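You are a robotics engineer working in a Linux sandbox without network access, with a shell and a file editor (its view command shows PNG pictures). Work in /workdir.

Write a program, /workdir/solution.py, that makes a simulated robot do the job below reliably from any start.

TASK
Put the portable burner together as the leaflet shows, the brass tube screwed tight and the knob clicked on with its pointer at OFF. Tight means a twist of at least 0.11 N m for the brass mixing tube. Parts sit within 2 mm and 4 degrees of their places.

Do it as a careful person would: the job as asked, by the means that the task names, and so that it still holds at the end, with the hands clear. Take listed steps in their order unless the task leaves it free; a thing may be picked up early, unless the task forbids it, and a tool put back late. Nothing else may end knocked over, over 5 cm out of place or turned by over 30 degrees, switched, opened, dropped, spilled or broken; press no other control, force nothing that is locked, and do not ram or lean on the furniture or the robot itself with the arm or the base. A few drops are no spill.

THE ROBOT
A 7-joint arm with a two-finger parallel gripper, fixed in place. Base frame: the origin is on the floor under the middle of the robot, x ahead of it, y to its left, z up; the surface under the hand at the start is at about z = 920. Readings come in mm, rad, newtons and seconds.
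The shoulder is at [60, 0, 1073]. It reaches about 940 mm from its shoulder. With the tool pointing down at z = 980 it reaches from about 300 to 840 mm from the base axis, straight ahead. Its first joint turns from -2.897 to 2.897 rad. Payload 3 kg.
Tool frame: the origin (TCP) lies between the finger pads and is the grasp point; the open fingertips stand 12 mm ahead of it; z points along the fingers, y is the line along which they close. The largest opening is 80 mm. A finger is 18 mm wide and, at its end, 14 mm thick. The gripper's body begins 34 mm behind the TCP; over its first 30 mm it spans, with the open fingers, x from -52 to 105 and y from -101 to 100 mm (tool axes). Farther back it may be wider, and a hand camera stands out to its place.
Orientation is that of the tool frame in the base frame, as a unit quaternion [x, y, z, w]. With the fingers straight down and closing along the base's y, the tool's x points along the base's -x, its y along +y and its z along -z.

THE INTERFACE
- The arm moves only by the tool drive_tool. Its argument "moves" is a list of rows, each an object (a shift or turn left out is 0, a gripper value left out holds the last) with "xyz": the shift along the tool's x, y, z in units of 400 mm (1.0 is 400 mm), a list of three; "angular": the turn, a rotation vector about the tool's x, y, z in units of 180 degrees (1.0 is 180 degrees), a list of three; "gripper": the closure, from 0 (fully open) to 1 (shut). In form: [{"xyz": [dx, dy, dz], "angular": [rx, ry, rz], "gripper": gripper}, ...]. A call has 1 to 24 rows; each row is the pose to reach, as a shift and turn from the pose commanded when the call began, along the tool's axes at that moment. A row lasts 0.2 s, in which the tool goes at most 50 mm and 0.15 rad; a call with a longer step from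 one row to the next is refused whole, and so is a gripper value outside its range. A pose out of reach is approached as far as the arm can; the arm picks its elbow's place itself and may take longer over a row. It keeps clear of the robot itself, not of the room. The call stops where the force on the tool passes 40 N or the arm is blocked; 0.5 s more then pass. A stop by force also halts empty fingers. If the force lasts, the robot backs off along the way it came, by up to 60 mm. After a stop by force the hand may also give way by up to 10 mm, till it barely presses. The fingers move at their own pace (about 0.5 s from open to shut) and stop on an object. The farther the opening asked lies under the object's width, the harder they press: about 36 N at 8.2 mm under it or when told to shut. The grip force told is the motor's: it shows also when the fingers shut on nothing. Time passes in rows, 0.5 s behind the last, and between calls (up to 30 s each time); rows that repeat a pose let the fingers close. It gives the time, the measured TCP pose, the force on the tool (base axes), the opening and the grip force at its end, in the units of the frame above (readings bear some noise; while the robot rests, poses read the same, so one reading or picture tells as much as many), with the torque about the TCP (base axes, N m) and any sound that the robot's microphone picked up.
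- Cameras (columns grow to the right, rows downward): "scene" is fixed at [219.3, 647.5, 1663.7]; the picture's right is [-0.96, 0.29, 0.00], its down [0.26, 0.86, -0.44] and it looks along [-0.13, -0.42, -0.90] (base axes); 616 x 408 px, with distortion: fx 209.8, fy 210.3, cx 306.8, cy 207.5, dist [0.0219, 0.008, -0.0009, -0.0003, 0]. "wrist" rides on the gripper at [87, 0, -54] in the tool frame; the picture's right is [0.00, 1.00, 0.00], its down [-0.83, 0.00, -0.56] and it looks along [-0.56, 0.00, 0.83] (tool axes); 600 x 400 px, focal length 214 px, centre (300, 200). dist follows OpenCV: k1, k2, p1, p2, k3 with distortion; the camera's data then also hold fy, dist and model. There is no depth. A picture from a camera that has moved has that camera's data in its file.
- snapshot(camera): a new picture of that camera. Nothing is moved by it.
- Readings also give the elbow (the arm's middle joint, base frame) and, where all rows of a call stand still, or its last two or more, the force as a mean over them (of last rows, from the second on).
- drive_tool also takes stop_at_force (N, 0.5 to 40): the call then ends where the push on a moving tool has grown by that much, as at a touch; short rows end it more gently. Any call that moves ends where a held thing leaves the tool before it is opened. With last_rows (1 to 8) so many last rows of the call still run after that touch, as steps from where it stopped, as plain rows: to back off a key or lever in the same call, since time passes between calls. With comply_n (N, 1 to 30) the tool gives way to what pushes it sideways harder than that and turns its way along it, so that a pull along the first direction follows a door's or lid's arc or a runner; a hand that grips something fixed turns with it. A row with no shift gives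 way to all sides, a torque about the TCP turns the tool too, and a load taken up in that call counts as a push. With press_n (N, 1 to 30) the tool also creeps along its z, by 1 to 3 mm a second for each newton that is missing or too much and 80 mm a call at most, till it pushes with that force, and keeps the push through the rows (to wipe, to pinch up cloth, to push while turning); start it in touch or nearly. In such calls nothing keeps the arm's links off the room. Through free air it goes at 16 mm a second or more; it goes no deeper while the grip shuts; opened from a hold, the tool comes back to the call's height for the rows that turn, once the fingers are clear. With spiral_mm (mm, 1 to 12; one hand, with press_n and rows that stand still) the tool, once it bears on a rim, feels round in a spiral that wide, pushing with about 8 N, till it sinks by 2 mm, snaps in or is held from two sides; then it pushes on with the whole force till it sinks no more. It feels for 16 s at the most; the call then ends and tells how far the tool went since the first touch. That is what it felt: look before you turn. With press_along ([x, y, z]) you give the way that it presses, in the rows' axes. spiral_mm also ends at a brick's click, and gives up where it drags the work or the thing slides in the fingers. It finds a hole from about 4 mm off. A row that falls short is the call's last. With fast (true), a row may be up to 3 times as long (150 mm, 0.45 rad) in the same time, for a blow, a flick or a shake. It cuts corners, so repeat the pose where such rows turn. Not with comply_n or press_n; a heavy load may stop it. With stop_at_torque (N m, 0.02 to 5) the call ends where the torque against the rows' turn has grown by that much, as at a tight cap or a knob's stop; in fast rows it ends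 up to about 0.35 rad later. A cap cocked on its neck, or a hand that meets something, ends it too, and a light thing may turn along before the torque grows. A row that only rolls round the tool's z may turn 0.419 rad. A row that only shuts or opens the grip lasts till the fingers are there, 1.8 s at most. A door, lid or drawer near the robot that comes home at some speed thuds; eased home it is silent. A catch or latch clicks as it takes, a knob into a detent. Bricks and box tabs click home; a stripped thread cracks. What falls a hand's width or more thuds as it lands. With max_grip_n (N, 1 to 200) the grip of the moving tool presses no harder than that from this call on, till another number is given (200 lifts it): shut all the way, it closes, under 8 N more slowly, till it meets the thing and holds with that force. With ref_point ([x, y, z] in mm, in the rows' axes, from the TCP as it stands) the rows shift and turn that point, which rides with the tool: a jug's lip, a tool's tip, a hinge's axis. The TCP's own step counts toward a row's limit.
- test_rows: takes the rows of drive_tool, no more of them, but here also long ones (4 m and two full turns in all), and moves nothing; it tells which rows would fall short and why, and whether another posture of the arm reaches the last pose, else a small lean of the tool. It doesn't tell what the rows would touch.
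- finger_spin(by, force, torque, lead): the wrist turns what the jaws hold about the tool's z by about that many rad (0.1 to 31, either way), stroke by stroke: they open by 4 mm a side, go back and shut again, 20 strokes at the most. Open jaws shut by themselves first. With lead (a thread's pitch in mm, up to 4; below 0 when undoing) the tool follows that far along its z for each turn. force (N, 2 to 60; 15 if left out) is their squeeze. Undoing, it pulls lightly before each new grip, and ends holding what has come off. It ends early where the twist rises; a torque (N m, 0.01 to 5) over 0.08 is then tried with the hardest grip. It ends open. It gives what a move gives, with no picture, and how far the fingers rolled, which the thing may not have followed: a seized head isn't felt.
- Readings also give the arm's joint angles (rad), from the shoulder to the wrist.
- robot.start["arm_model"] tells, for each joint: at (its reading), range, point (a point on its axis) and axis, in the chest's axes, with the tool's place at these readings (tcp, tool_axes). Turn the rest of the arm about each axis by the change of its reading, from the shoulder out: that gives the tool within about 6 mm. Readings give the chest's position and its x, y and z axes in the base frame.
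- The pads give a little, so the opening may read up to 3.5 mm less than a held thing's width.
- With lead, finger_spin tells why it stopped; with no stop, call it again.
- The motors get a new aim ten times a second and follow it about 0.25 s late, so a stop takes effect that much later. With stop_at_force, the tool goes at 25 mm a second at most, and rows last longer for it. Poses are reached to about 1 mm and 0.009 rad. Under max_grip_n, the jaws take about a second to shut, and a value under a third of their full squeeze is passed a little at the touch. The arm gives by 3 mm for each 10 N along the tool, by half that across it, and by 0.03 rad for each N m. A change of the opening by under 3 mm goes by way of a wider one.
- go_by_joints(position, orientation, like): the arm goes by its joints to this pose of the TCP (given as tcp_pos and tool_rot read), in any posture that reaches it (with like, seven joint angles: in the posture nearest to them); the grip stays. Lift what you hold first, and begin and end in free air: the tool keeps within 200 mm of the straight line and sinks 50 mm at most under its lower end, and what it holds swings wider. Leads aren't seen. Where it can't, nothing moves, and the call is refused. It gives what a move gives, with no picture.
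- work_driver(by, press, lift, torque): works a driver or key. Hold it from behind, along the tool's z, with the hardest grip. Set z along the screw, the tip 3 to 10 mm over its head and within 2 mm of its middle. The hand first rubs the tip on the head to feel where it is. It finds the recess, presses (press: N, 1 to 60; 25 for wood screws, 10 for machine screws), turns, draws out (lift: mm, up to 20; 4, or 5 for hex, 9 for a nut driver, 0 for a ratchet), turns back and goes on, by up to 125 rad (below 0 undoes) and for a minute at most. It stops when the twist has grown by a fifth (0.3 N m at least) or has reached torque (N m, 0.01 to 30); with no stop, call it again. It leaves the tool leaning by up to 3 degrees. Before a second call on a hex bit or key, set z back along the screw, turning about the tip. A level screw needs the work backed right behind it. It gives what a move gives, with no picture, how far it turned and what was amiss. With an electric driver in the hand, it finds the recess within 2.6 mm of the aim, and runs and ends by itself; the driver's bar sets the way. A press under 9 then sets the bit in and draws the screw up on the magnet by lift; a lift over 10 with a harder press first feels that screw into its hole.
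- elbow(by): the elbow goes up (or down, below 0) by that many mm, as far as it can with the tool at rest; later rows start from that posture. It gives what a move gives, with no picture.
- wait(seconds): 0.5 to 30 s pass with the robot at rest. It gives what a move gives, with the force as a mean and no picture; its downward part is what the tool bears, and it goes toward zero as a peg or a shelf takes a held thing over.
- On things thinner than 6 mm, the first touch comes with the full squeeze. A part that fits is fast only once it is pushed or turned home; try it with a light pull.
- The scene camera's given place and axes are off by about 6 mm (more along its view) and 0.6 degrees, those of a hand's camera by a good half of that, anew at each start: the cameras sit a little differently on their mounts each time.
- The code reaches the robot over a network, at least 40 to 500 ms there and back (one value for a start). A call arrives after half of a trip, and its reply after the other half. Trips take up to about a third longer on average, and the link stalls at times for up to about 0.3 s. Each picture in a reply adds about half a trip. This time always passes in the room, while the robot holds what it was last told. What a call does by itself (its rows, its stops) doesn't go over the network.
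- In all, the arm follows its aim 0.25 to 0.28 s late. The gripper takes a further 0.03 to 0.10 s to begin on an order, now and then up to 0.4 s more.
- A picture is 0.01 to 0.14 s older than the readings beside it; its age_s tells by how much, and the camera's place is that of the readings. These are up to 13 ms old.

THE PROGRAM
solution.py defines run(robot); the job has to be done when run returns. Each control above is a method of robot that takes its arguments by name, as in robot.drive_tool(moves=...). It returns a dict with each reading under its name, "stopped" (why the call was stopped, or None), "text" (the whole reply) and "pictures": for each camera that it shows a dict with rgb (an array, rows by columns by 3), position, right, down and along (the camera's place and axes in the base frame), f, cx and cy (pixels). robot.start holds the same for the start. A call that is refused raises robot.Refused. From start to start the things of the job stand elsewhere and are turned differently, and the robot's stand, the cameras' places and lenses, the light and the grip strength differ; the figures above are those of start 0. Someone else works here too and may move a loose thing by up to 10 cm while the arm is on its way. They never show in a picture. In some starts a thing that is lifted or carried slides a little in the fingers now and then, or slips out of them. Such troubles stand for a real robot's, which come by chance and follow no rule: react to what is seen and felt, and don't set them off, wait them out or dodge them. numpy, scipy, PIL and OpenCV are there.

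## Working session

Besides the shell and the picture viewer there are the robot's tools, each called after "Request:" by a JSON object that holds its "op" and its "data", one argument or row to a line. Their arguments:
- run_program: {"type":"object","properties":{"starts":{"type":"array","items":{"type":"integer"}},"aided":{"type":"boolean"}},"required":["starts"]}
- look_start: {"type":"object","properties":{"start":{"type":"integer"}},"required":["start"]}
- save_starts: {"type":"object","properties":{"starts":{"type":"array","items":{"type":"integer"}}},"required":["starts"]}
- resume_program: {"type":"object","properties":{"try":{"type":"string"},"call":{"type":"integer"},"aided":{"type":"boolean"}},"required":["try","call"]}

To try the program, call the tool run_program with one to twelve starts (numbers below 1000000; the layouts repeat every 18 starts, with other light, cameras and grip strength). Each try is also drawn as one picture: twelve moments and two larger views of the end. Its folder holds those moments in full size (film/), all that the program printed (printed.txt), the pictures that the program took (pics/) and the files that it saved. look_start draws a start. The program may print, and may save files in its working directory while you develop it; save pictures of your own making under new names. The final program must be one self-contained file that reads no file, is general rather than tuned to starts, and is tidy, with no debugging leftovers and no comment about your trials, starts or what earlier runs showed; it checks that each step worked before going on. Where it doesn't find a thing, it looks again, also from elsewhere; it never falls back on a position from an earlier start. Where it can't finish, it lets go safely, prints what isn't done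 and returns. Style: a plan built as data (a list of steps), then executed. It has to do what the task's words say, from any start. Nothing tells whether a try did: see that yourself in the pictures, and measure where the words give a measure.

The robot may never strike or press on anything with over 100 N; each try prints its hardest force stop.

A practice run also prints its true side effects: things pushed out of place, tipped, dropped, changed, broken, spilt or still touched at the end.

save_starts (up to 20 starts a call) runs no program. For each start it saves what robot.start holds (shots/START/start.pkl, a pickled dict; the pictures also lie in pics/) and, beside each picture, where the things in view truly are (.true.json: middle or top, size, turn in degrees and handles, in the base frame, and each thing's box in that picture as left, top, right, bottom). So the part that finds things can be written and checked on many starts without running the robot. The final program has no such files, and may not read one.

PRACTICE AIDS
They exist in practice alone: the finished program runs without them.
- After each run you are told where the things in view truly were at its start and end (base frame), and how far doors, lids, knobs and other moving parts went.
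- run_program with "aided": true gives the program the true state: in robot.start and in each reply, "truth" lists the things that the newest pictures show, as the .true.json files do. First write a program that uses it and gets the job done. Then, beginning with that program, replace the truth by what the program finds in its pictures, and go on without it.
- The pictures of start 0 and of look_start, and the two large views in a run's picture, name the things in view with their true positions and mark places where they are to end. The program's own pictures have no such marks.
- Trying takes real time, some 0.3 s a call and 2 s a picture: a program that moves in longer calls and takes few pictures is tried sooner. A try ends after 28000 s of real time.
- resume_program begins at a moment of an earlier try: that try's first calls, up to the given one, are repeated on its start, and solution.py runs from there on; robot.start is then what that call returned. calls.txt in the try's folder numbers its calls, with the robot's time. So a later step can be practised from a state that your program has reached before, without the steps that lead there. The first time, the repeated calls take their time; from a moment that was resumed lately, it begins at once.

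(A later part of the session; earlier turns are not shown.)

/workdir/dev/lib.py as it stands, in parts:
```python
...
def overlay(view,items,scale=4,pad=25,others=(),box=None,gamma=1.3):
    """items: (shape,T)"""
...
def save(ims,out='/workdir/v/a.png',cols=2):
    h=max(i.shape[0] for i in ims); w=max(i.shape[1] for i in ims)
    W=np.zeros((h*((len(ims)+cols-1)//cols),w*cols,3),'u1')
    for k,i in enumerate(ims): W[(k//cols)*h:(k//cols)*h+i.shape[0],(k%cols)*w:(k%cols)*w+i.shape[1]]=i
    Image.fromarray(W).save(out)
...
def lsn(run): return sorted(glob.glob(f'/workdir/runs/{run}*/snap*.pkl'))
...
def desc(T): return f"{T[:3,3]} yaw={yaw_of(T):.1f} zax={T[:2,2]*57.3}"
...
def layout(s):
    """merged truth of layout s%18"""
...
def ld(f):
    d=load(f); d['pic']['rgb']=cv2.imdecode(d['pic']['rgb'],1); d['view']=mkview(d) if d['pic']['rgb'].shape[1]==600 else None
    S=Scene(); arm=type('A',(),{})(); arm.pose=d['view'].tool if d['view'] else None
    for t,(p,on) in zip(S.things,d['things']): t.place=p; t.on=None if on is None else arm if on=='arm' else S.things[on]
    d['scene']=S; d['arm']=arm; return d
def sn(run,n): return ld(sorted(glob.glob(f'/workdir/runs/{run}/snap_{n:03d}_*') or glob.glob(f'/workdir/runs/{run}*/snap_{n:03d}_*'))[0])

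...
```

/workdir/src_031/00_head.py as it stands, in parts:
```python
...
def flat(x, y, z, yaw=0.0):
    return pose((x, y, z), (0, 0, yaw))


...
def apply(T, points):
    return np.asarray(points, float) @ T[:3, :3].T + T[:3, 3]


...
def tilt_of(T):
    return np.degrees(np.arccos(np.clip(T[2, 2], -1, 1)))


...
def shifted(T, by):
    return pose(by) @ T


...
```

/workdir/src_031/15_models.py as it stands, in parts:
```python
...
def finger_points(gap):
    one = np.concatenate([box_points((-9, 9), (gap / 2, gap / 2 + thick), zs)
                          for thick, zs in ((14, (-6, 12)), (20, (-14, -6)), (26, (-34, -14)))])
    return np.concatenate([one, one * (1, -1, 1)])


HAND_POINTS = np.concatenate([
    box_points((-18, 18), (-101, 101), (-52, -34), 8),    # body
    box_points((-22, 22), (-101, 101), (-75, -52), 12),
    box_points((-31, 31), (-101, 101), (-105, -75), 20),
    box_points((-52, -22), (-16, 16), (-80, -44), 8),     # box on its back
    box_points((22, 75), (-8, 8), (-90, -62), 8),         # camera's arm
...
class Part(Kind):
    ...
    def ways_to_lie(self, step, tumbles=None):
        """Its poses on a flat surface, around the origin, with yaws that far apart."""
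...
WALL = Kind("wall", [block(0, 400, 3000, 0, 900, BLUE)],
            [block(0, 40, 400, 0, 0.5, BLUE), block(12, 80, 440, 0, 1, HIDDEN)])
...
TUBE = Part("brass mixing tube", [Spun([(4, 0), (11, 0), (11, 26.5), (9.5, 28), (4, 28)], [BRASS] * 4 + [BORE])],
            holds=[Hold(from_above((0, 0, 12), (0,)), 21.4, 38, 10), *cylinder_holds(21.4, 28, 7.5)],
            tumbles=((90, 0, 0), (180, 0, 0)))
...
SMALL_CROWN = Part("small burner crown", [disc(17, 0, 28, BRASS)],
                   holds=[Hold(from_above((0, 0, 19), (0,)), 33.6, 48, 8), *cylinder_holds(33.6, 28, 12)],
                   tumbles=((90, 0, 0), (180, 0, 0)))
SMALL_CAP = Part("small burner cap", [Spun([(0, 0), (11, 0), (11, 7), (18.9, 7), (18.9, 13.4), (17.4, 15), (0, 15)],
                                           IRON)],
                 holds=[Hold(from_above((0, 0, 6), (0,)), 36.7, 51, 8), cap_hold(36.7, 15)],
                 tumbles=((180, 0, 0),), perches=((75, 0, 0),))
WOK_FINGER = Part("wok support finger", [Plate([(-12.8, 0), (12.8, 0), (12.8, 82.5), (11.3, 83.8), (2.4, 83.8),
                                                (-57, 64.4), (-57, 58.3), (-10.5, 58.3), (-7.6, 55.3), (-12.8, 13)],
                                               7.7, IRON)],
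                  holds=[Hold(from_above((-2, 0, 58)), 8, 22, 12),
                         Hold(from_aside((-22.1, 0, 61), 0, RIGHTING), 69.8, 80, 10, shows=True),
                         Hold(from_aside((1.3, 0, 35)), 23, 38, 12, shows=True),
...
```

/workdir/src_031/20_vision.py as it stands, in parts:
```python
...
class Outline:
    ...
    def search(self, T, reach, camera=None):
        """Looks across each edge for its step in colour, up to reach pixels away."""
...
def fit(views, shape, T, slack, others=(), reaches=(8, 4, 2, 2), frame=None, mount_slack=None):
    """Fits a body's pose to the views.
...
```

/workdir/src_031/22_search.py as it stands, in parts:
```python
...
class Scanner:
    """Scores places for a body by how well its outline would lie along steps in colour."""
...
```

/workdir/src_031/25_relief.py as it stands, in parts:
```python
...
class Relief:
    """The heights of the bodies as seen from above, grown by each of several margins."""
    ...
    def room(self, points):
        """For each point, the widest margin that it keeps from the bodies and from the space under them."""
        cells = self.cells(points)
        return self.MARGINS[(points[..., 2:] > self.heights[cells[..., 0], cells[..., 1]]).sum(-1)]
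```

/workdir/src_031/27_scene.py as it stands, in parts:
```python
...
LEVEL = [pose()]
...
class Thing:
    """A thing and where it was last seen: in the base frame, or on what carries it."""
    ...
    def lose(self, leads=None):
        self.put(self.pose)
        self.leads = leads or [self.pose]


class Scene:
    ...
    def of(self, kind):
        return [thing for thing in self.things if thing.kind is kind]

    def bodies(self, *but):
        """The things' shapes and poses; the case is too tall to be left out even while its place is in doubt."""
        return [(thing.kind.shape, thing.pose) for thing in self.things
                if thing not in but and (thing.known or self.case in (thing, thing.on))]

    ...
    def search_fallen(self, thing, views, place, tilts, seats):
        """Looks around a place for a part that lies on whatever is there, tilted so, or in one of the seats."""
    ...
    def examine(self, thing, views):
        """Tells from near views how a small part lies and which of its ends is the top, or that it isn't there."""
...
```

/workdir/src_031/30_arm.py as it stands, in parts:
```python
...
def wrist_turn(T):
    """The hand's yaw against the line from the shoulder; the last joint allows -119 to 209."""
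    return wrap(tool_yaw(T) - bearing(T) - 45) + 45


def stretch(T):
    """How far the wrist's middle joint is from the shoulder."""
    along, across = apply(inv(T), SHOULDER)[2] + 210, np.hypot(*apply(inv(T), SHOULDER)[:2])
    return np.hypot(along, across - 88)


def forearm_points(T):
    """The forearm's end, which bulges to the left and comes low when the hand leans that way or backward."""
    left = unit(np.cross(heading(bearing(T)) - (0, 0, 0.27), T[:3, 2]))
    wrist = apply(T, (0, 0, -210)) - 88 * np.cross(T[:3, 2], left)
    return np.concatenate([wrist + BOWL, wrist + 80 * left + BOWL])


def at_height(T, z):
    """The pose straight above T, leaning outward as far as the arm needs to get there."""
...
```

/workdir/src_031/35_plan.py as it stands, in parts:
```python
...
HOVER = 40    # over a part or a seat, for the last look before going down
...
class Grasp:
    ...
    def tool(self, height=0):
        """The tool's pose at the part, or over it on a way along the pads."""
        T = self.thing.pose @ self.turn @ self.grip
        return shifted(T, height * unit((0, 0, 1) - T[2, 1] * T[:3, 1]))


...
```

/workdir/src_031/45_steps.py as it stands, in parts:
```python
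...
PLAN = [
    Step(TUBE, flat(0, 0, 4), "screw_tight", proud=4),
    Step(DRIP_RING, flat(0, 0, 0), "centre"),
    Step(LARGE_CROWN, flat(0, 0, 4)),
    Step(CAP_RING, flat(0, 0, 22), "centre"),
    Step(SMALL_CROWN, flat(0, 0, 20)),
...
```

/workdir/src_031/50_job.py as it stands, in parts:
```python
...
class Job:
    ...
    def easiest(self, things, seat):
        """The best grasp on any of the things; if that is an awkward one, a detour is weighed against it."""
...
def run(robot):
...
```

View /workdir/v/a.png

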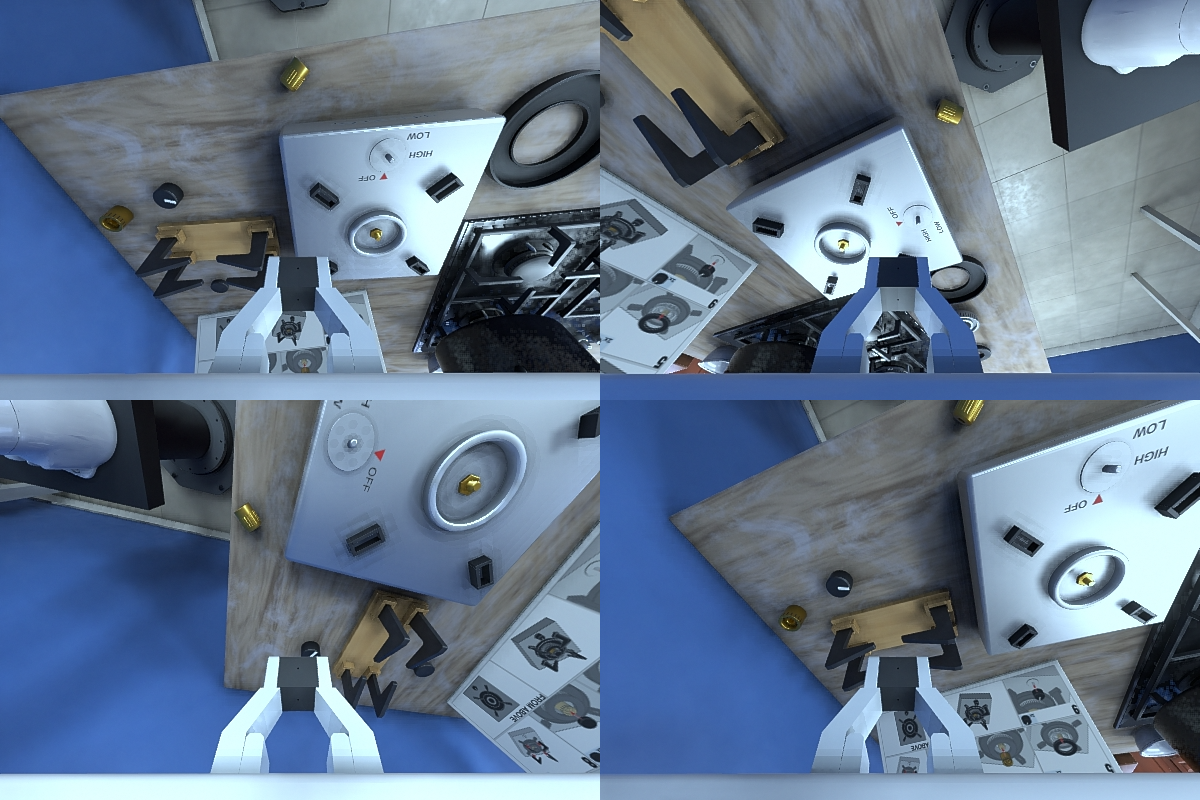

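```bash
cd /workdir; export OMP_NUM_THREADS=1 OPENBLAS_NUM_THREADS=1; cat > dev/t_a.py <<'EOF'
exec(open('/workdir/dev/lib.py').read())
D=[sn('033_start6',n) for n in (27,29,31)]
V=[d['view'] for d in D]; S=D[0]['scene']; th=S.of(TUBE)[0]
print(th.place, th.on)
others=S.bodies(th)
best=None
for way in TUBE.ways_to_lie(15):
    T=shifted(way,(394,-45,920))
    f=fit(V,TUBE.shape,T,[6,6,4,10,10,10],others,(8,6,4,3,2,2))
    if best is None or f.evidence>best.evidence: best=f
print(best.share,best.count,desc(best.pose))
save([overlay(v,[(TUBE.shape,best.pose)],scale=8,pad=20) for v in V],cols=3)
old=Scanner.best
def b(s,c,g):
    r=old(s,c,g)
    for sc,T in r: print(round(sc,2),apply(T,(0,0,14)),T[:3,2])
    return r
Scanner.best=b
th.place=flat(458,-122,920); th.lose()
print(S.search_fallen(th,V,flat(458,-122,920),LEVEL,[]))
print(S.search(th,V,flat(458,-122,920),(-150,150),(-150,150)))
EOF
python dev/t_a.py
```

```text
None None
0.6526315789473685 190 [384.54 -34.63 931.9 ] yaw=45.0 zax=[ 40.69 -40.31]
0.49 [393. -42. 931.] [-0.71  0.71  0.  ]
0.45 [ 518.   -237.    953.42] [ 0. -0. -1.]
0.44 [393. -42. 931.] [ 0.5  -0.87  0.  ]
0.44 [398. -47. 931.] [ 0.71 -0.71  0.  ]
0.43 [393. -47. 931.] [-0.5   0.87  0.  ]
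0.43 [ 523.   -242.    941.01] [0.97 0.26 0.  ]
0.41 [393. -47. 931.] [ 0.87 -0.5   0.  ]
0.41 [ 518.  -242.   952.7] [ 0. -1.  0.]
0.4 [393. -47. 931.] [-1.  0.  0.]
0.4 [393. -47. 931.] [ 1. -0.  0.]
0.4 [ 513.    -27.   1001.46] [-0.71 -0.71  0.  ]
0.4 [ 518.  -242.   952.7] [0. 1. 0.]
0.4 [ 518.   -242.    950.65] [-1.  0.  0.]
0.4 [ 518.  -237.   952.7] [-0.5   0.87  0.  ]
0.39 [ 518.   -242.    951.15] [ 1. -0.  0.]
0.39 [513.   -27.   999.08] [0.5  0.87 0.  ]
0.39 [398. -47. 931.] [-0.26 -0.97  0.  ]
0.38 [398. -47. 931.] [-0.71  0.71  0.  ]
0.37 [ 513.   -27.  1002.3] [0.87 0.5  0.  ]
0.37 [ 518.   -242.    951.08] [-0.5  -0.87  0.  ]
False
0.32 [404. -56. 934.] [0. 0. 1.]
0.29 [392. -44. 934.] [0. 0. 1.]
0.27 [ 509. -230.  934.] [0. 0. 1.]
0.25 [ 452. -230.  934.] [0. 0. 1.]
0.24 [ 464. -107.  934.] [0. 0. 1.]
False
```

View /workdir/v/a.png

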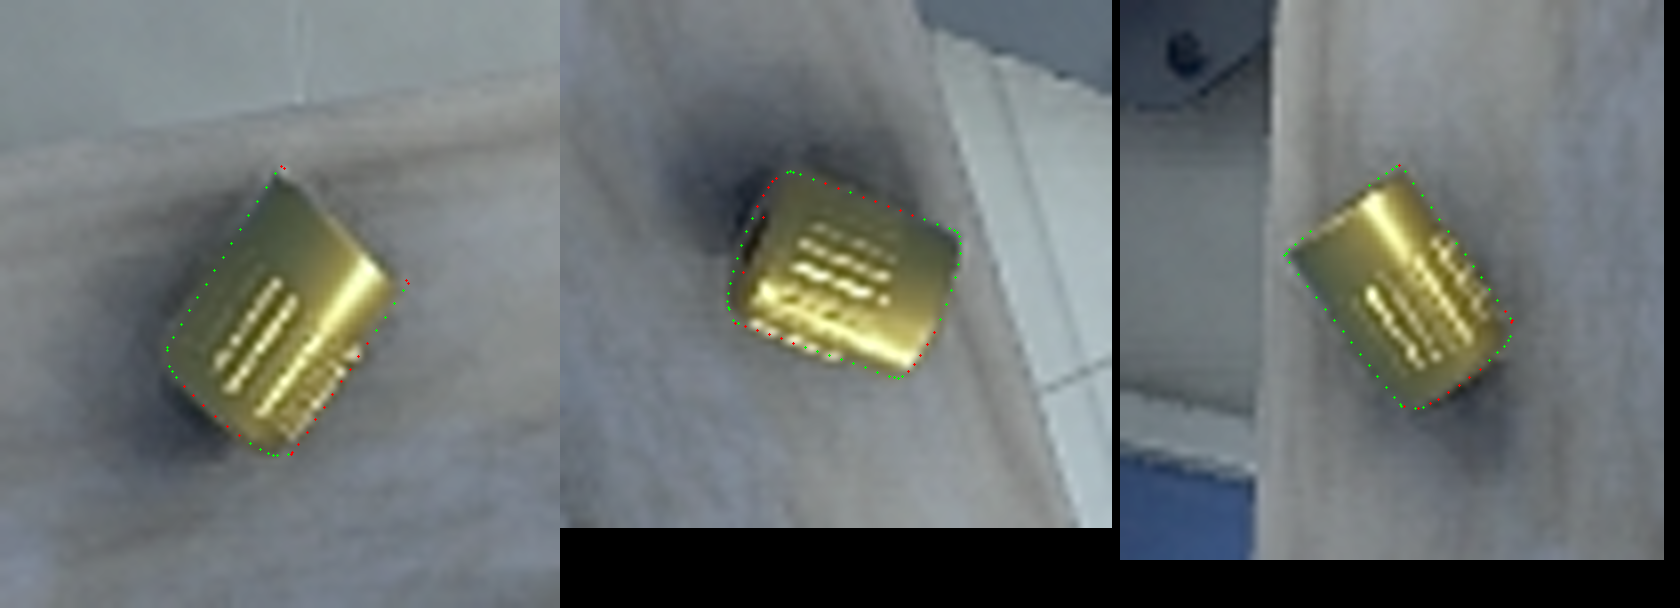

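```bash
cd /workdir; cat dev/t_roll.py; echo ------; cat dev/t_room.py; echo -----; cat dev/drops.py; echo ----; cat dev/x_small.py; ls dev
```

```text
exec(open('/workdir/dev/t_plan.py').read().split('def job')[0])
CASES={'t':(TUBE,(0,)),'s':(SMALL_CROWN,(0,)),'c':(SMALL_CAP,(1,)),'k':(KNOB,(1,))}
WANT=dict(CASES[a] for a in sys.argv[1])
def job(s):
    S=scene(s); out=[]; J=Job.__new__(Job); J.scene=S; J.case=S.case; rng=np.random.default_rng(s); t0=time.process_time(); J.vacated=[]; woks=S.of(WOK_FINGER)
    for st in PLAN:
        kind=st.part; seat=Thing(kind,st.seat,S.case); t=woks.pop() if kind is WOK_FINGER else S.of(kind)[0]
        if kind is not WOK_FINGER: J.vacated.append(flat(*t.pose[:2,3],920))
        home=t.pose
        for flip in WANT.get(kind,()):
            R=Relief(S.bodies(t)); W=kind.ways_to_lie(15,((90,0,0),)); rim=kind.rim; keep=list(J.vacated)
            while flip<2:
                a=rng.random(); at=a*home[:2,3]+(1-a)*seat.pose[:2,3]+rng.normal(0,50,2); T=flat(*at,0)@(end_for_end(kind.height) if flip else W[rng.integers(24)])
                T=shifted(T,(0,0,-R.fall(apply(T,rim)))); low=apply(T,rim)[:,2].min()
                if min(abs(low-np.array([920,978])))<1.5 and R.room(apply(T,rim)+(0,0,3*(low>960))).min()>0: break
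            if flip==2: T=seat.pose@end_for_end(28); low=999
            t.put(T); o='c' if low>960 else 't'; o+='F'*flip
            for k in range(6):
                try: g=J.easiest([t],seat)
                except Setback: o+='NONE'; break
                o+=f"{g.cost:.0f}/{180-tilt_of(g.tool()):.0f}"
                if t.pose[2,3]<TABLE_Z+1: J.vacated.append(flat(*t.pose[:2,3],920))
                if g.seat.on: break
                o+=f":{180-tilt_of(g.seat.pose@g.grip):.0f}"+('~' if 10<tilt_of(g.seat.pose)<80 else 'v' if tilt_of(g.seat.pose)>135 else '>' if tilt_of(g.seat.pose)>45 else '^')
                t.put(settled(g.seat).pose if o[-1]=='~' else g.seat.pose)
            out.append(o); J.vacated=keep
        t.put(seat.pose,S.case)
    return f"{s%18:2d} "+'  '.join(out)+f" {time.process_time()-t0:.0f}s"
from multiprocessing import Pool
with Pool(2) as p:
    for r in p.imap(job,[int(a) for a in sys.argv[2:]] or range(18,36)): print(r,flush=True)
------
exec(open('/workdir/dev/t_plan.py').read().split('def job')[0])
def pickable(S,t,grips,opening,but=()):
    relief,unbuilt=Relief(S.bodies(t,*but)),Relief(S.bodies(t,*S.riders(S.case),*but)); F=finger_points(opening)
    for g in grips:
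        for a in range(0,360,5):
            T=t.pose@flat(0,0,0,a)@g; P=apply(T,F)
            if P[:,2].min()<TABLE_Z+1 or not unbuilt.room(P).min(): continue
            if strain(relief,T)<np.inf: return True
    return False
def job(s):
    S=scene(s); out=[]; rng=np.random.default_rng(s); woks=S.of(WOK_FINGER)
    for st in PLAN:
        kind=st.part; seat=Thing(kind,st.seat,S.case)
        if kind is WOK_FINGER: woks.pop().put(seat.pose,S.case); continue
        t=S.of(kind)[0]; home=t.pose; R=Relief(S.bodies(t)); rim=rim_points(kind.shape,5); h=kind.holds[0]; G=h.grips if kind is not KNOB else from_above((0,0,11),(0,))
        for k in range(N):
            while True:
                a=rng.random(); at=a*home[:2,3]+(1-a)*seat.pose[:2,3]+rng.normal(0,70,2); T=flat(*at,920)
                for push in range(40):
                    if R.room(apply(T,rim)).min()>0: break
                    if apart(T,S.case.pose)<105: break
                    T=shifted(T,3*unit((T-S.case.pose)[:3,3]*(1,1,0)))
                if R.room(apply(T,rim)).min()>0: break
            t.put(T); r=pickable(S,t,G,h.opening)
            row=[s%18,kind.name,r]
            if not r:
                loose=[o for o in S.around(T,250) if o is not t and isinstance(o.kind,Part) and o.on is not S.case]
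                spot=inv(G[0]@pose((0,0,12)))@[0,0,0,1]; spot=(G[0]@pose((0,0,12)))[:3,3]
                wide=[flat(*spot,y)@pose((0,0,9*abs(heading(l)[1])))@leaning(l) for l in (35,40,45,50,55) for y in (0,180)]
                side=[flat(*spot,y)@pose((0,0,9*abs(heading(l)[1])+3),(b,0,0))@leaning(l) for l in (0,15,-15,30) for b in (-8,8) for y in (0,)]
                row+=[pickable(S,t,G,h.width+5),pickable(S,t,G,h.opening,loose),pickable(S,t,wide,h.width+6),pickable(S,t,side,h.width+6),np.linalg.norm(T[:2,3]-(60,0)).round(),apply(inv(S.case.pose),T[:3,3])[:2].round()]
            out.append(row)
        t.put(seat.pose,S.case)
    return out
N=8
from multiprocessing import Pool
with Pool(2) as p: rows=sum(p.map(job,range(18,36)),[])
pickle.dump(rows,open('/tmp/rows.pkl','wb'))
for n in dict.fromkeys(r[1] for r in rows):
    r=[x for x in rows if x[1]==n]; bad=[x for x in r if not x[2]]
    print(n,len(r),'bad',len(bad),'narrow/unblock/wide/side',np.sum([x[3:7] for x in bad],0),'none',sum(not any(x[3:7]) for x in bad))
for x in rows:
    if not x[2] and not any(x[3:7]): print(x[0],x[1],x[7],x[8])
-----
import glob,re,sys
for f in sorted(glob.glob(f'/workdir/runs/{sys.argv[1]}*/log.txt')):
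    L=open(f).read().split('\n'); part=None; lifts=0
    for i,l in enumerate(L):
        if l.startswith('====='): part=l[6:]
        if 'draw_up<pick_up' in l: lifts+=1
        if l.startswith('SETBACK') and ('left the tool' in l or 'slipped' in l):
            p=[re.search(r'p=\[(.*?)\]',x).group(1).split() for x in L[max(i-8,0):i] if ' p=[' in x][-1]
            rest=L[i+1:]; end=next((k for k,x in enumerate(rest) if 'draw_up' in x or 'STUCK' in x),len(rest)); rest=rest[:end+1]
            mv=[x for x in rest if 'MOVED '+part in x]; fl=[x for x in rest if 'FALLEN' in x]; sb=sum('SETBACK' in x for x in rest)
            print(f[14:-8],f'lift{lifts}',part[-12:],[round(float(a)) for a in p],re.sub(r'.*-> ','',mv[0]).replace('.0','') if mv else '-',f'fallen{len(fl)} setbacks{sb}','STUCK' if 'STUCK' in rest[-1] else '')
----

def _carry(s, thing, target):
    for _ in range(5):
        seat = s.pick_up([thing], target); s.put_aside(seat)
        if np.linalg.norm((seat.pose - target.pose)[:3, 2:]) < 0.1: return
def _spots(s, thing, rng, near):
    R = Relief(s.scene.bodies(thing))
    spots = [s.case.pose @ flat(x, y, -58) for x, y in rng.uniform((130, -170), (near, 120), (400, 2))]
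    return [T for T in spots if R.room(apply(T, np.concatenate([r * heading(ALL_ROUND) for r in (10, 25, 35)]))).min() >= 8]
def _lay(s, kind, mode, rng):
    _log('===== LAY', kind.name, mode); print(kind.name[-5:], mode, end=' ')
    thing = s.scene.of(kind)[0]; s.locate(thing); holds = kind.holds
    try:
        if kind is SMALL_CAP:
            for ledge in LEDGES:
                try: _carry(s, thing, Thing(kind, s.case.pose @ ledge)); break
                except Setback: pass
            kind.holds = [Hold([g for g in from_aside((0, 0, 20), 0, (54.5,), 12, (90,))], 36.7, 51, 10)]
            for T in [s.vacated[0] @ w for w in kind.ways_to_lie(30, ((-104.5, 0, 0), (104.5, 0, 0)))]:
                try: s.easiest([thing], Thing(kind, T))
                except Setback: continue
                seat = s.pick_up([thing], Thing(kind, T)); s.bring_over(seat)
                T = s.tool_for(seat, 22); T = T @ pose(turn=(0, 17, 0)) if (T @ pose(turn=(0, 17, 0)))[2, 2] > T[2, 2] else T @ pose(turn=(0, -17, 0))
                s.go(T, 6); s.let_go(seat); s.withdraw(); break
        else:
            for h in holds[1:]: h.final = True
            ways = kind.ways_to_lie(10, ((90, 0, 0),))
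            targets = [Thing(kind, T @ (ways[rng.integers(36)] if mode == 'lie' else end_for_end(kind.height))) for T in _spots(s, thing, rng, 200 if mode == 'lie' else 330)]
            for target in targets[:4]:
                try: s.easiest([thing], target)
                except Setback: continue
                _carry(s, thing, target); break
    finally:
        kind.holds = holds
        for h in holds[1:]: h.final = False
    _log('===== LOST', _d(thing.pose), thing.pose[:3, 2] * 10)
    thing.lose([flat(*(thing.pose[:3, 3] + rng.normal(0, 30, 3)))])
def _right(s, step):
    thing = s.scene.of(step.part)[0]
    for _ in range(6):
        s.locate(thing)
        if tilt_of(thing.pose) < 5: print('upright;', end=' '); return
        s.put_aside(s.pick_up([thing], Thing(step.part, step.seat, s.case)))
def run(robot):
    try:
        job = Job(_Robot(robot)); job.persist(job.survey)
        rng = np.random.default_rng(int(abs(job.case.pose[1, 3]) * 10))
        for kind, mode in TESTS:
            step = [st for st in PLAN if st.part is kind][0]; mode = mode or rng.choice(['lie', 'flip'])
            try:
                job.free_hand(); _lay(job, kind, mode, rng)
            except Setback as e: print('lay failed', e)
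            if kind is SMALL_CAP:
                job.persist(_right, job, step)
                if job.scene.of(kind)[0].pose[2, 3] > 950: job.persist(_carry, job, job.scene.of(kind)[0], Thing(kind, job.vacated[0]))
            elif kind is SMALL_CROWN: job.persist(_right, job, step)
            else: job.persist(job.fit_part, step)
        job.leave()
    except Exception: _log(_tb.format_exc()); print(_tb.format_exc()[-600:])
ba.py
base.py
cal.pkl
dbg.py
drops.py
e1.py
e10.py
e11.py
e12.py
e13.py
e14.py
e15.py
e16.py
e17.py
e18.py
e19.py
e2.py
e20.py
e21.py
e3.py
e30.py
e31.py
e32.py
e33.py
e34.py
e4.py
e5.py
e6.py
e7.py
e8.py
e9.py
knobhand.pkl
l.sh
lean41.pkl
lib.py
log.py
m.sh
meas.py
mk.sh
mkresume.py
mont.py
ortho.py
scene18.pkl
scene19.pkl
scene20.pkl
scene21.pkl
scene22.pkl
scene23.pkl
scene24.pkl
scene25.pkl
scene26.pkl
scene27.pkl
scene28.pkl
scene29.pkl
scene30.pkl
scene31.pkl
scene32.pkl
scene33.pkl
scene34.pkl
scene35.pkl
solution_031.py
t_a.py
t_absent.py
t_end.py
t_exam.py
t_fallen.py
t_fallen2.py
t_find.py
t_fore.py
t_hover.py
t_knob.py
t_knob2.py
t_knob3.py
t_lean.py
t_lying.py
t_plan.py
t_roll.py
t_room.py
t_seat.py
t_seat2.py
t_slide.py
t_wokhold.py
x_knob.py
x_lay.py
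x_resume.py
x_roll.py
x_small.py
```

```bash
cd /workdir; export OMP_NUM_THREADS=1 OPENBLAS_NUM_THREADS=1; grep -n "SETBACK\|MOVED\|EXAMINE\|grasp cost\|FALLEN" runs/033_start50/log.txt | cut -c1-200; ls runs/033_start50/*.pkl | tail -5; cat > dev/t_a.py <<'EOF'
exec(open('/workdir/dev/lib.py').read())
L=lsn('033_start50')
ims=[ld(f)['view'].rgb.astype('u1') for f in (L[-4],L[-1])]+[sn('033_start59',n)['view'].rgb.astype('u1') for n in (119,122)]
save(ims)
EOF
python dev/t_a.py
```

```text
38:    grasp cost 23.8 lean 10 wrist 103 width 21.4  cpu 23
63:    MOVED brass mixing tube [470.0, -1.0, 1036.0] -> [470.0, 0.0, 996.0] yaw -49.0 -44.0 tilt 0
72:    grasp cost 14.7 lean 0 wrist 62 width 2  cpu 25
81:SETBACK ('stopped in row 1: the held thing left the tool',)
91:    grasp cost 14.7 lean 0 wrist 62 width 2  cpu 29
132:    grasp cost 14.0 lean 0 wrist 40 width 20.4  cpu 32
143:SETBACK ('stopped in row 6: the held thing left the tool',)
147:    MOVED large burner crown [386.0, 429.0, 932.0] -> [428.0, 410.0, 932.0] yaw -105.0 -92.0 tilt 0
153:    grasp cost 14.0 lean 0 wrist 39 width 20.4  cpu 36
190:    grasp cost 9.0 lean 0 wrist 40 width 21.2  cpu 39
224:    grasp cost 8.0 lean 0 wrist 38 width 33.6  cpu 42
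246:    MOVED small burner crown [472.0, -2.0, 1051.0] -> [470.0, -1.0, 1012.0] yaw -147.0 -147.0 tilt 0
256:    grasp cost 12.5 lean 5 wrist 125 width 36.7  cpu 44
266:SETBACK ('stopped in row 5: the held thing left the tool',)
271:    MOVED small burner cap [442.0, -173.0, 927.0] -> [495.0, -194.0, 927.0] yaw 110.0 19.0 tilt 180
284:    EXAMINE small burner cap known True mid [ 495.5 -194.8  927.5] axis [  0.  -0. -10.] yaw -87 [([495.0, -194.0, 927.0], 180, 19.0)]
285:SETBACK ('there is no room for the hand',)
287:SETBACK ('there is no room for the hand',)
289:SETBACK ('there is no room for the hand',)
291:SETBACK ('there is no room for the hand',)
293:SETBACK ('there is no room for the hand',)
295:SETBACK ('there is no room for the hand',)
297:SETBACK ('there is no room for the hand',)
runs/033_start50/snap_159_pick_up-fit_part.pkl
runs/033_start50/snap_168_look_at-find.pkl
runs/033_start50/snap_171_look_at-confirm.pkl
runs/033_start50/snap_175_look_at-confirm.pkl
runs/033_start50/snap_179_look_at-confirm.pkl
```

View /workdir/v/a.png

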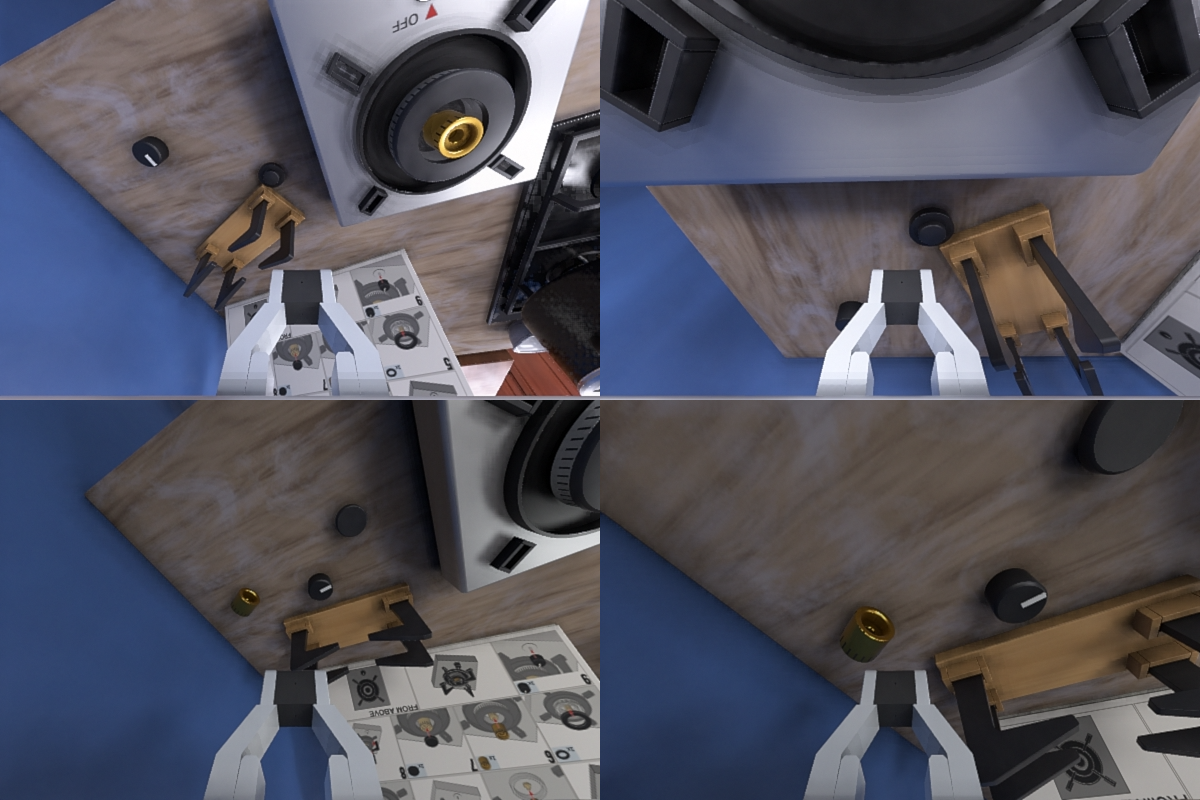

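```bash
cd /workdir; export OMP_NUM_THREADS=1 OPENBLAS_NUM_THREADS=1; head -30 dev/t_plan.py; cat > dev/t_a.py <<'EOF'
exec(open('/workdir/dev/lib.py').read())
def setup(run,ns,kind):
    D=[sn(run,n) for n in ns]; S=D[-1]['scene']; th=S.of(kind)[0]
    S.examine(th,[d['view'] for d in D]); J=Job.__new__(Job); J.scene=S; J.case=S.case
    L=layout(int(run.split('start')[1])); J.vacated=[flat(*L[st.part.name][:2,3],920) for st in PLAN[:[s.part for s in PLAN].index(kind)+1]]
    return J,S,th,D,Thing(kind,[s for s in PLAN if s.part is kind][0].seat,S.case)
J,S,th,D,seat=setup('033_start59',(122,126,130),SMALL_CROWN)
g=J.easiest([th],seat); print(g.cost,desc(g.tool()),180-tilt_of(g.tool()),wrist_turn(g.tool()))
goal=at_height(g.tool(HOVER),1110); R=Relief(S.bodies())
print(desc(goal),stretch(goal))
for z in (980,1020,1060,1110):
    T=at_height(g.tool(HOVER),z); print(z,R.room(apply(T,HAND_POINTS)).min(),R.room(forearm_points(T)).min(),R.room(apply(T,finger_points(48))).min(),desc(T))
print(desc(S.of(WALL)[0].pose))
J,S,th,D,seat=setup('033_start50',(171,175,179),SMALL_CAP)
print(desc(th.pose))
woks=S.of(WOK_FINGER)
for gone in ([],[0],[1],[2],[3],[0,1],[2,3],[0,1,2,3]):
    keep=list(S.things); S.things=[t for t in keep if t not in [woks[k] for k in gone]]
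    t0=time.process_time()
    try: g=J.easiest([th],seat); print(gone,g.cost,180-tilt_of(g.tool()),time.process_time()-t0)
    except Setback: print(gone,'none',time.process_time()-t0)
    S.things=keep
EOF
python dev/t_a.py
```

```text
exec(open('/workdir/dev/lib.py').read())
def scene(s):
    S=Scene(); L=layout(s)
    for t,(n,p) in zip(S.things,load(f'/workdir/dev/scene{s}.pkl')): t.place=p
    S.rest.place=L['finger rest']
    return S
def job(s):
    S=scene(s); out=[]; done=[]; t0=time.process_time(); J=Job.__new__(Job); J.scene=S; J.case=S.case; J.vacated=[]; rng=np.random.default_rng(s)
    def chain(ts,seat):
        o=''
        for k in range(4):
            try: g=J.easiest(ts,seat)
            except Setback: return o+'NONE',ts[0]
            t=g.thing; o+=f"{g.cost:.0f}/{180-tilt_of(g.tool()):.0f}"+'.*+#'[t.kind.holds.index(g.hold)].strip('.')
            if t.pose[2,3]<TABLE_Z+1: J.vacated.append(flat(*t.pose[:2,3],920))
            t.put(g.seat.pose,g.seat.on); ts=[t]
            if g.seat.on: return o,t
            o+='>' if tilt_of(t.pose)>45 or t.kind is not WOK_FINGER else '^'
        return o+'LOOP',t
    for st in PLAN:
        kind=st.part; seat=Thing(kind,st.seat,S.case); ts=[t for t in S.of(kind) if t not in done]
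        if kind is WOK_FINGER and FALL:
            ts=[J.easiest(ts,seat).thing]; R=Relief(S.bodies(ts[0])); W=kind.ways_to_lie(15)[24:]
            while True:
                a=rng.random(); at=a*S.rest.pose[:2,3]+(1-a)*seat.pose[:2,3]+rng.normal(0,50,2); T=flat(*at,0)@W[rng.integers(48)]; rim=rim_points(kind.shape,5)
                T=shifted(T,(0,0,-R.fall(apply(T,rim))))
                if min(abs(T[2,3]-3.85-np.array([920,978])))<1.5 and R.room(apply(T,rim)+(0,0,3*(T[2,3]>960))).min()>0: break
            ts[0].put(T); out.append('c' if T[2,3]>960 else 't')
        o,t=chain(ts,seat); out.append(o); done.append(t); t.put(seat.pose,S.case)
    return f"{s%18:2d} "+' '.join(out)+f" {time.process_time()-t0:.0f}s"
96.64251398158193 [ 627.01 -390.99  945.46] yaw=115.1 zax=[17.74  8.33] 20.00000000000003 -30.26583971756223
[ 614.62 -396.81 1110.  ] yaw=115.1 zax=[17.74  8.33] 604.639693272192
980 0 20 16 [ 614.62 -396.81  980.  ] yaw=115.1 zax=[17.74  8.33]
1020 0 20 20 [ 614.62 -396.81 1020.  ] yaw=115.1 zax=[17.74  8.33]
1060 0 20 20 [ 614.62 -396.81 1060.  ] yaw=115.1 zax=[17.74  8.33]
1110 0 20 20 [ 614.62 -396.81 1110.  ] yaw=115.1 zax=[17.74  8.33]
[ 620.21 -478.6   920.  ] yaw=-90.0 zax=[0. 0.]
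[ 495.53 -194.81  935.  ] yaw=3.3 zax=[ 0. -0.]
[] none 16.116371888
[0] none 15.881353271000002
[1] none 15.591265531000005
[2] none 15.838084236
[3] none 16.150431709000003
[0, 1] none 15.866311187999997
[2, 3] none 15.518675270999992
[0, 1, 2, 3] none 15.727368128999984
```

```bash
cd /workdir; python dev/drops.py 0 | cut -c1-170
```

```text
017_start8 lift0  mixing tube [512, -168, 965] - fallen0 setbacks3 
017_start8 lift0 drip ring [421, 294, 1064] [492, 274, 928] yaw -90 -92 tilt 0 fallen0 setbacks2 
017_start8 lift0 cap ring [504, 570, 1040] - fallen0 setbacks0 
018_start41 lift0 burner crown [588, 54, 1064] [593, 188, 932] yaw -76 -93 tilt 0 fallen0 setbacks1 
018_start50 lift0 cap ring [396, 586, 1040] [448, 439, 927] yaw 5 -8 tilt 0 fallen0 setbacks2 
018_start50 lift0 cap ring [422, 273, 1046] [448, 439, 927] yaw 5 -8 tilt 0 fallen0 setbacks1 
018_start51 lift0 cap ring [356, 437, 1053] [267, 549, 927] yaw -94 -122 tilt 0 fallen0 setbacks5 
018_start51 lift0 burner crown [450, 425, 1092] [560, 460, 934] yaw -23 -7 tilt 0 fallen0 setbacks4 
019_start51 lift11 gas knob [443, 284, 1117] [546, 234, 931] yaw 42 -8 tilt 0 fallen0 setbacks0 
019_start63 lift11 l burner cap [768, -289, 1064] - fallen0 setbacks0 
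019_start8 lift5 burner crown [695, -122, 1090] [714, -254, 934] yaw 99 -146 tilt 0 fallen0 setbacks0 
020_start41 lift4 cap ring [581, 543, 1039] [592, 535, 927] yaw 145 154 tilt 0 fallen0 setbacks0 
020_start50 lift11 pport finger [529, 100, 1091] - fallen3 setbacks0 
020_start50 lift18 pport finger [386, 410, 967] - fallen1 setbacks0 
020_start59 lift4 cap ring [580, 542, 959] - fallen0 setbacks0 
020_start62 lift6 l burner cap [472, -336, 1042] - fallen0 setbacks0 
020_start64 lift3 burner crown [321, 450, 1067] [211, 554, 932] yaw 157 143 tilt 0 fallen0 setbacks0 
020_start8 lift2 drip ring [422, 297, 1065] [403, 303, 928] yaw -90 -91 tilt 0 fallen0 setbacks0 
020_start8 lift5 cap ring [617, 28, 1053] [591, 59, 1013] yaw 92 38 tilt 0 fallen3 setbacks7 STUCK
022_start0 lift6 cap ring [580, -78, 1037] - fallen1 setbacks1 STUCK
022_start21 lift7 LAY 1 [647, 314, 1014] - fallen1 setbacks0 
022_start3 lift13 LAY 3 [14, 698, 1003] - fallen1 setbacks0 
022_start4 lift4 cap ring [274, 606, 1052] [181, 746, 927] yaw -143 -152 tilt 0 fallen0 setbacks0 
022_start4 lift10 LAY 2 [160, 615, 1138] - fallen1 setbacks0 
022_start4 lift13 ARM HOLD [83, 662, 1040] - fallen1 setbacks0 
022_start4 lift17 gas knob [176, 589, 1111] [184, 609, 931] yaw 138 -35 tilt 0 fallen0 setbacks0 
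022_start6 lift6 l burner cap [637, -20, 1072] [711, -165, 927] yaw 153 146 tilt 0 fallen0 setbacks0 
022_start6 lift8 LAY 1 [579, -65, 1090] - fallen2 setbacks0 
022_start9 lift13 LAY 3 [587, 125, 1117] - fallen11 setbacks0 
024_start3 lift5 burner crown [635, 165, 1065] [688, 149, 937] yaw -116 -95 tilt 90 fallen0 setbacks1 
024_start3 lift6 burner crown [448, 341, 1072] [523, 262, 936] yaw 75 -46 tilt 90 fallen0 setbacks5 STUCK
024_start41 lift8 pport finger [733, -192, 1140] - fallen18 setbacks0 STUCK
024_start50 lift8 pport finger [578, -200, 1140] - fallen1 setbacks0 
024_start59 lift6 l burner cap [594, -208, 1042] - fallen0 setbacks0 
024_start62 lift5 burner crown [696, -122, 1065] [691, -110, 934] yaw 99 104 tilt 0 fallen0 setbacks0 
024_start63 lift3 burner crown [554, 240, 1066] [569, 396, 932] yaw -98 -102 tilt 0 fallen0 setbacks0 
024_start7 lift11 gas knob [438, -178, 1116] [452, -244, 931] yaw 123 110 tilt 0 fallen0 setbacks0 
024_start8 lift4 cap ring [574, 225, 1055] [539, 258, 927] yaw 92 39 tilt 0 fallen0 setbacks0 
024_start8 lift5 cap ring [546, 161, 1051] [563, 214, 951] yaw 39 40 tilt 38 fallen1 setbacks0 
028_start4 lift1  mixing tube [522, 250, 963] - fallen0 setbacks0 
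028_start4 lift7 l burner cap [477, 448, 1076] [533, 339, 927] yaw -156 -59 tilt 0 fallen0 setbacks7 STUCK
028_start41 lift4 cap ring [592, 169, 1055] [625, 326, 927] yaw 145 124 tilt 0 fallen0 setbacks0 
028_start41 lift6 burner crown [608, -344, 1065] - fallen0 setbacks0 
028_start41 lift13 gas knob [530, -52, 1116] [642, -173, 931] yaw 3 150 tilt 180 fallen1 setbacks0 
028_start41 lift18 gas knob [550, 353, 1114] [536, 184, 931] yaw -178 -77 tilt 180 fallen1 setbacks0 
028_start74 lift5 burner crown [745, -243, 1065] [778, -289, 937] yaw -150 -110 tilt 90 fallen0 setbacks0 
028_start74 lift7 burner crown [413, 79, 1039] [323, 179, 937] yaw 0 2 tilt 90 fallen0 setbacks0 
028_start77 lift5 burner crown [609, -344, 1065] [624, -357, 934] yaw -76 -72 tilt 0 fallen0 setbacks0 
028_start77 lift7 l burner cap [595, -208, 1040] [586, -202, 927] yaw -105 -103 tilt 0 fallen0 setbacks0 
028_start8 lift6 l burner cap [472, -339, 1040] [424, -310, 927] yaw 88 10 tilt 180 fallen0 setbacks0 
028_start8 lift7 l burner cap [492, 442, 1064] [537, 280, 927] yaw 14 35 tilt 180 fallen0 setbacks0 
028_start8 lift8 l burner cap [594, 60, 1064] [610, 77, 1029] yaw 33 37 tilt 152 fallen0 setbacks4 STUCK
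029_start0 lift2 ner cap flip [451, -290, 979] - fallen0 setbacks1 
029_start0 lift2 ner cap flip [451, -289, 979] - fallen0 setbacks0 
030_start41 lift2 drip ring [477, 250, 1065] - fallen0 setbacks0 
030_start8 lift5 burner crown [695, -122, 1066] [716, -121, 934] yaw 99 105 tilt 0 fallen0 setbacks0 
030_start80 lift2 drip ring [422, 289, 1064] [416, 292, 928] yaw -90 -87 tilt 0 fallen0 setbacks1 
030_start80 lift7 l burner cap [471, -338, 1041] [533, -374, 927] yaw 88 38 tilt 180 fallen0 setbacks0 
030_start84 lift1  mixing tube [571, 246, 1040] [526, 164, 931] yaw -91 153 tilt 90 fallen1 setbacks0 
030_start86 lift4 cap ring [394, 586, 958] - fallen0 setbacks0 
030_start86 lift5 cap ring [421, 274, 1050] [447, 438, 927] yaw 6 -5 tilt 0 fallen0 setbacks0 
030_start86 lift6 cap ring [441, 42, 1058] [465, 178, 927] yaw -5 -30 tilt 0 fallen0 setbacks0 
032_start100 lift7 pport finger [718, 192, 1115] - fallen1 setbacks0 
032_start101 lift3 burner crown [489, 66, 1067] [521, 60, 1005] yaw 4 -37 tilt 7 fallen1 setbacks0 
032_start101 lift10 pport finger [680, -177, 1115] - fallen1 setbacks0 
032_start117 lift2 drip ring [465, 279, 1065] [523, 261, 928] yaw -87 -93 tilt 0 fallen0 setbacks0 
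032_start117 lift5 cap ring [538, 291, 1052] [549, 456, 927] yaw -16 -31 tilt 0 fallen0 setbacks0 
033_start4 lift4 cap ring [61, 809, 1039] [40, 800, 927] yaw -143 -148 tilt 0 fallen0 setbacks0 
033_start50 lift2 drip ring [438, 251, 958] - fallen0 setbacks0 
033_start50 lift4 burner crown [421, 428, 1065] [428, 410, 932] yaw -105 -92 tilt 0 fallen0 setbacks0 
033_start50 lift8 l burner cap [444, -174, 1040] [495, -194, 927] yaw 110 19 tilt 180 fallen0 setbacks7 STUCK
033_start59 lift5 burner crown [609, -343, 1064] [630, -389, 937] yaw -76 -156 tilt 90 fallen0 setbacks7 STUCK
033_start6 lift1  mixing tube [457, -121, 1040] [394, -45, 931] yaw 131 43 tilt 90 fallen18 setbacks0 STUCK
```

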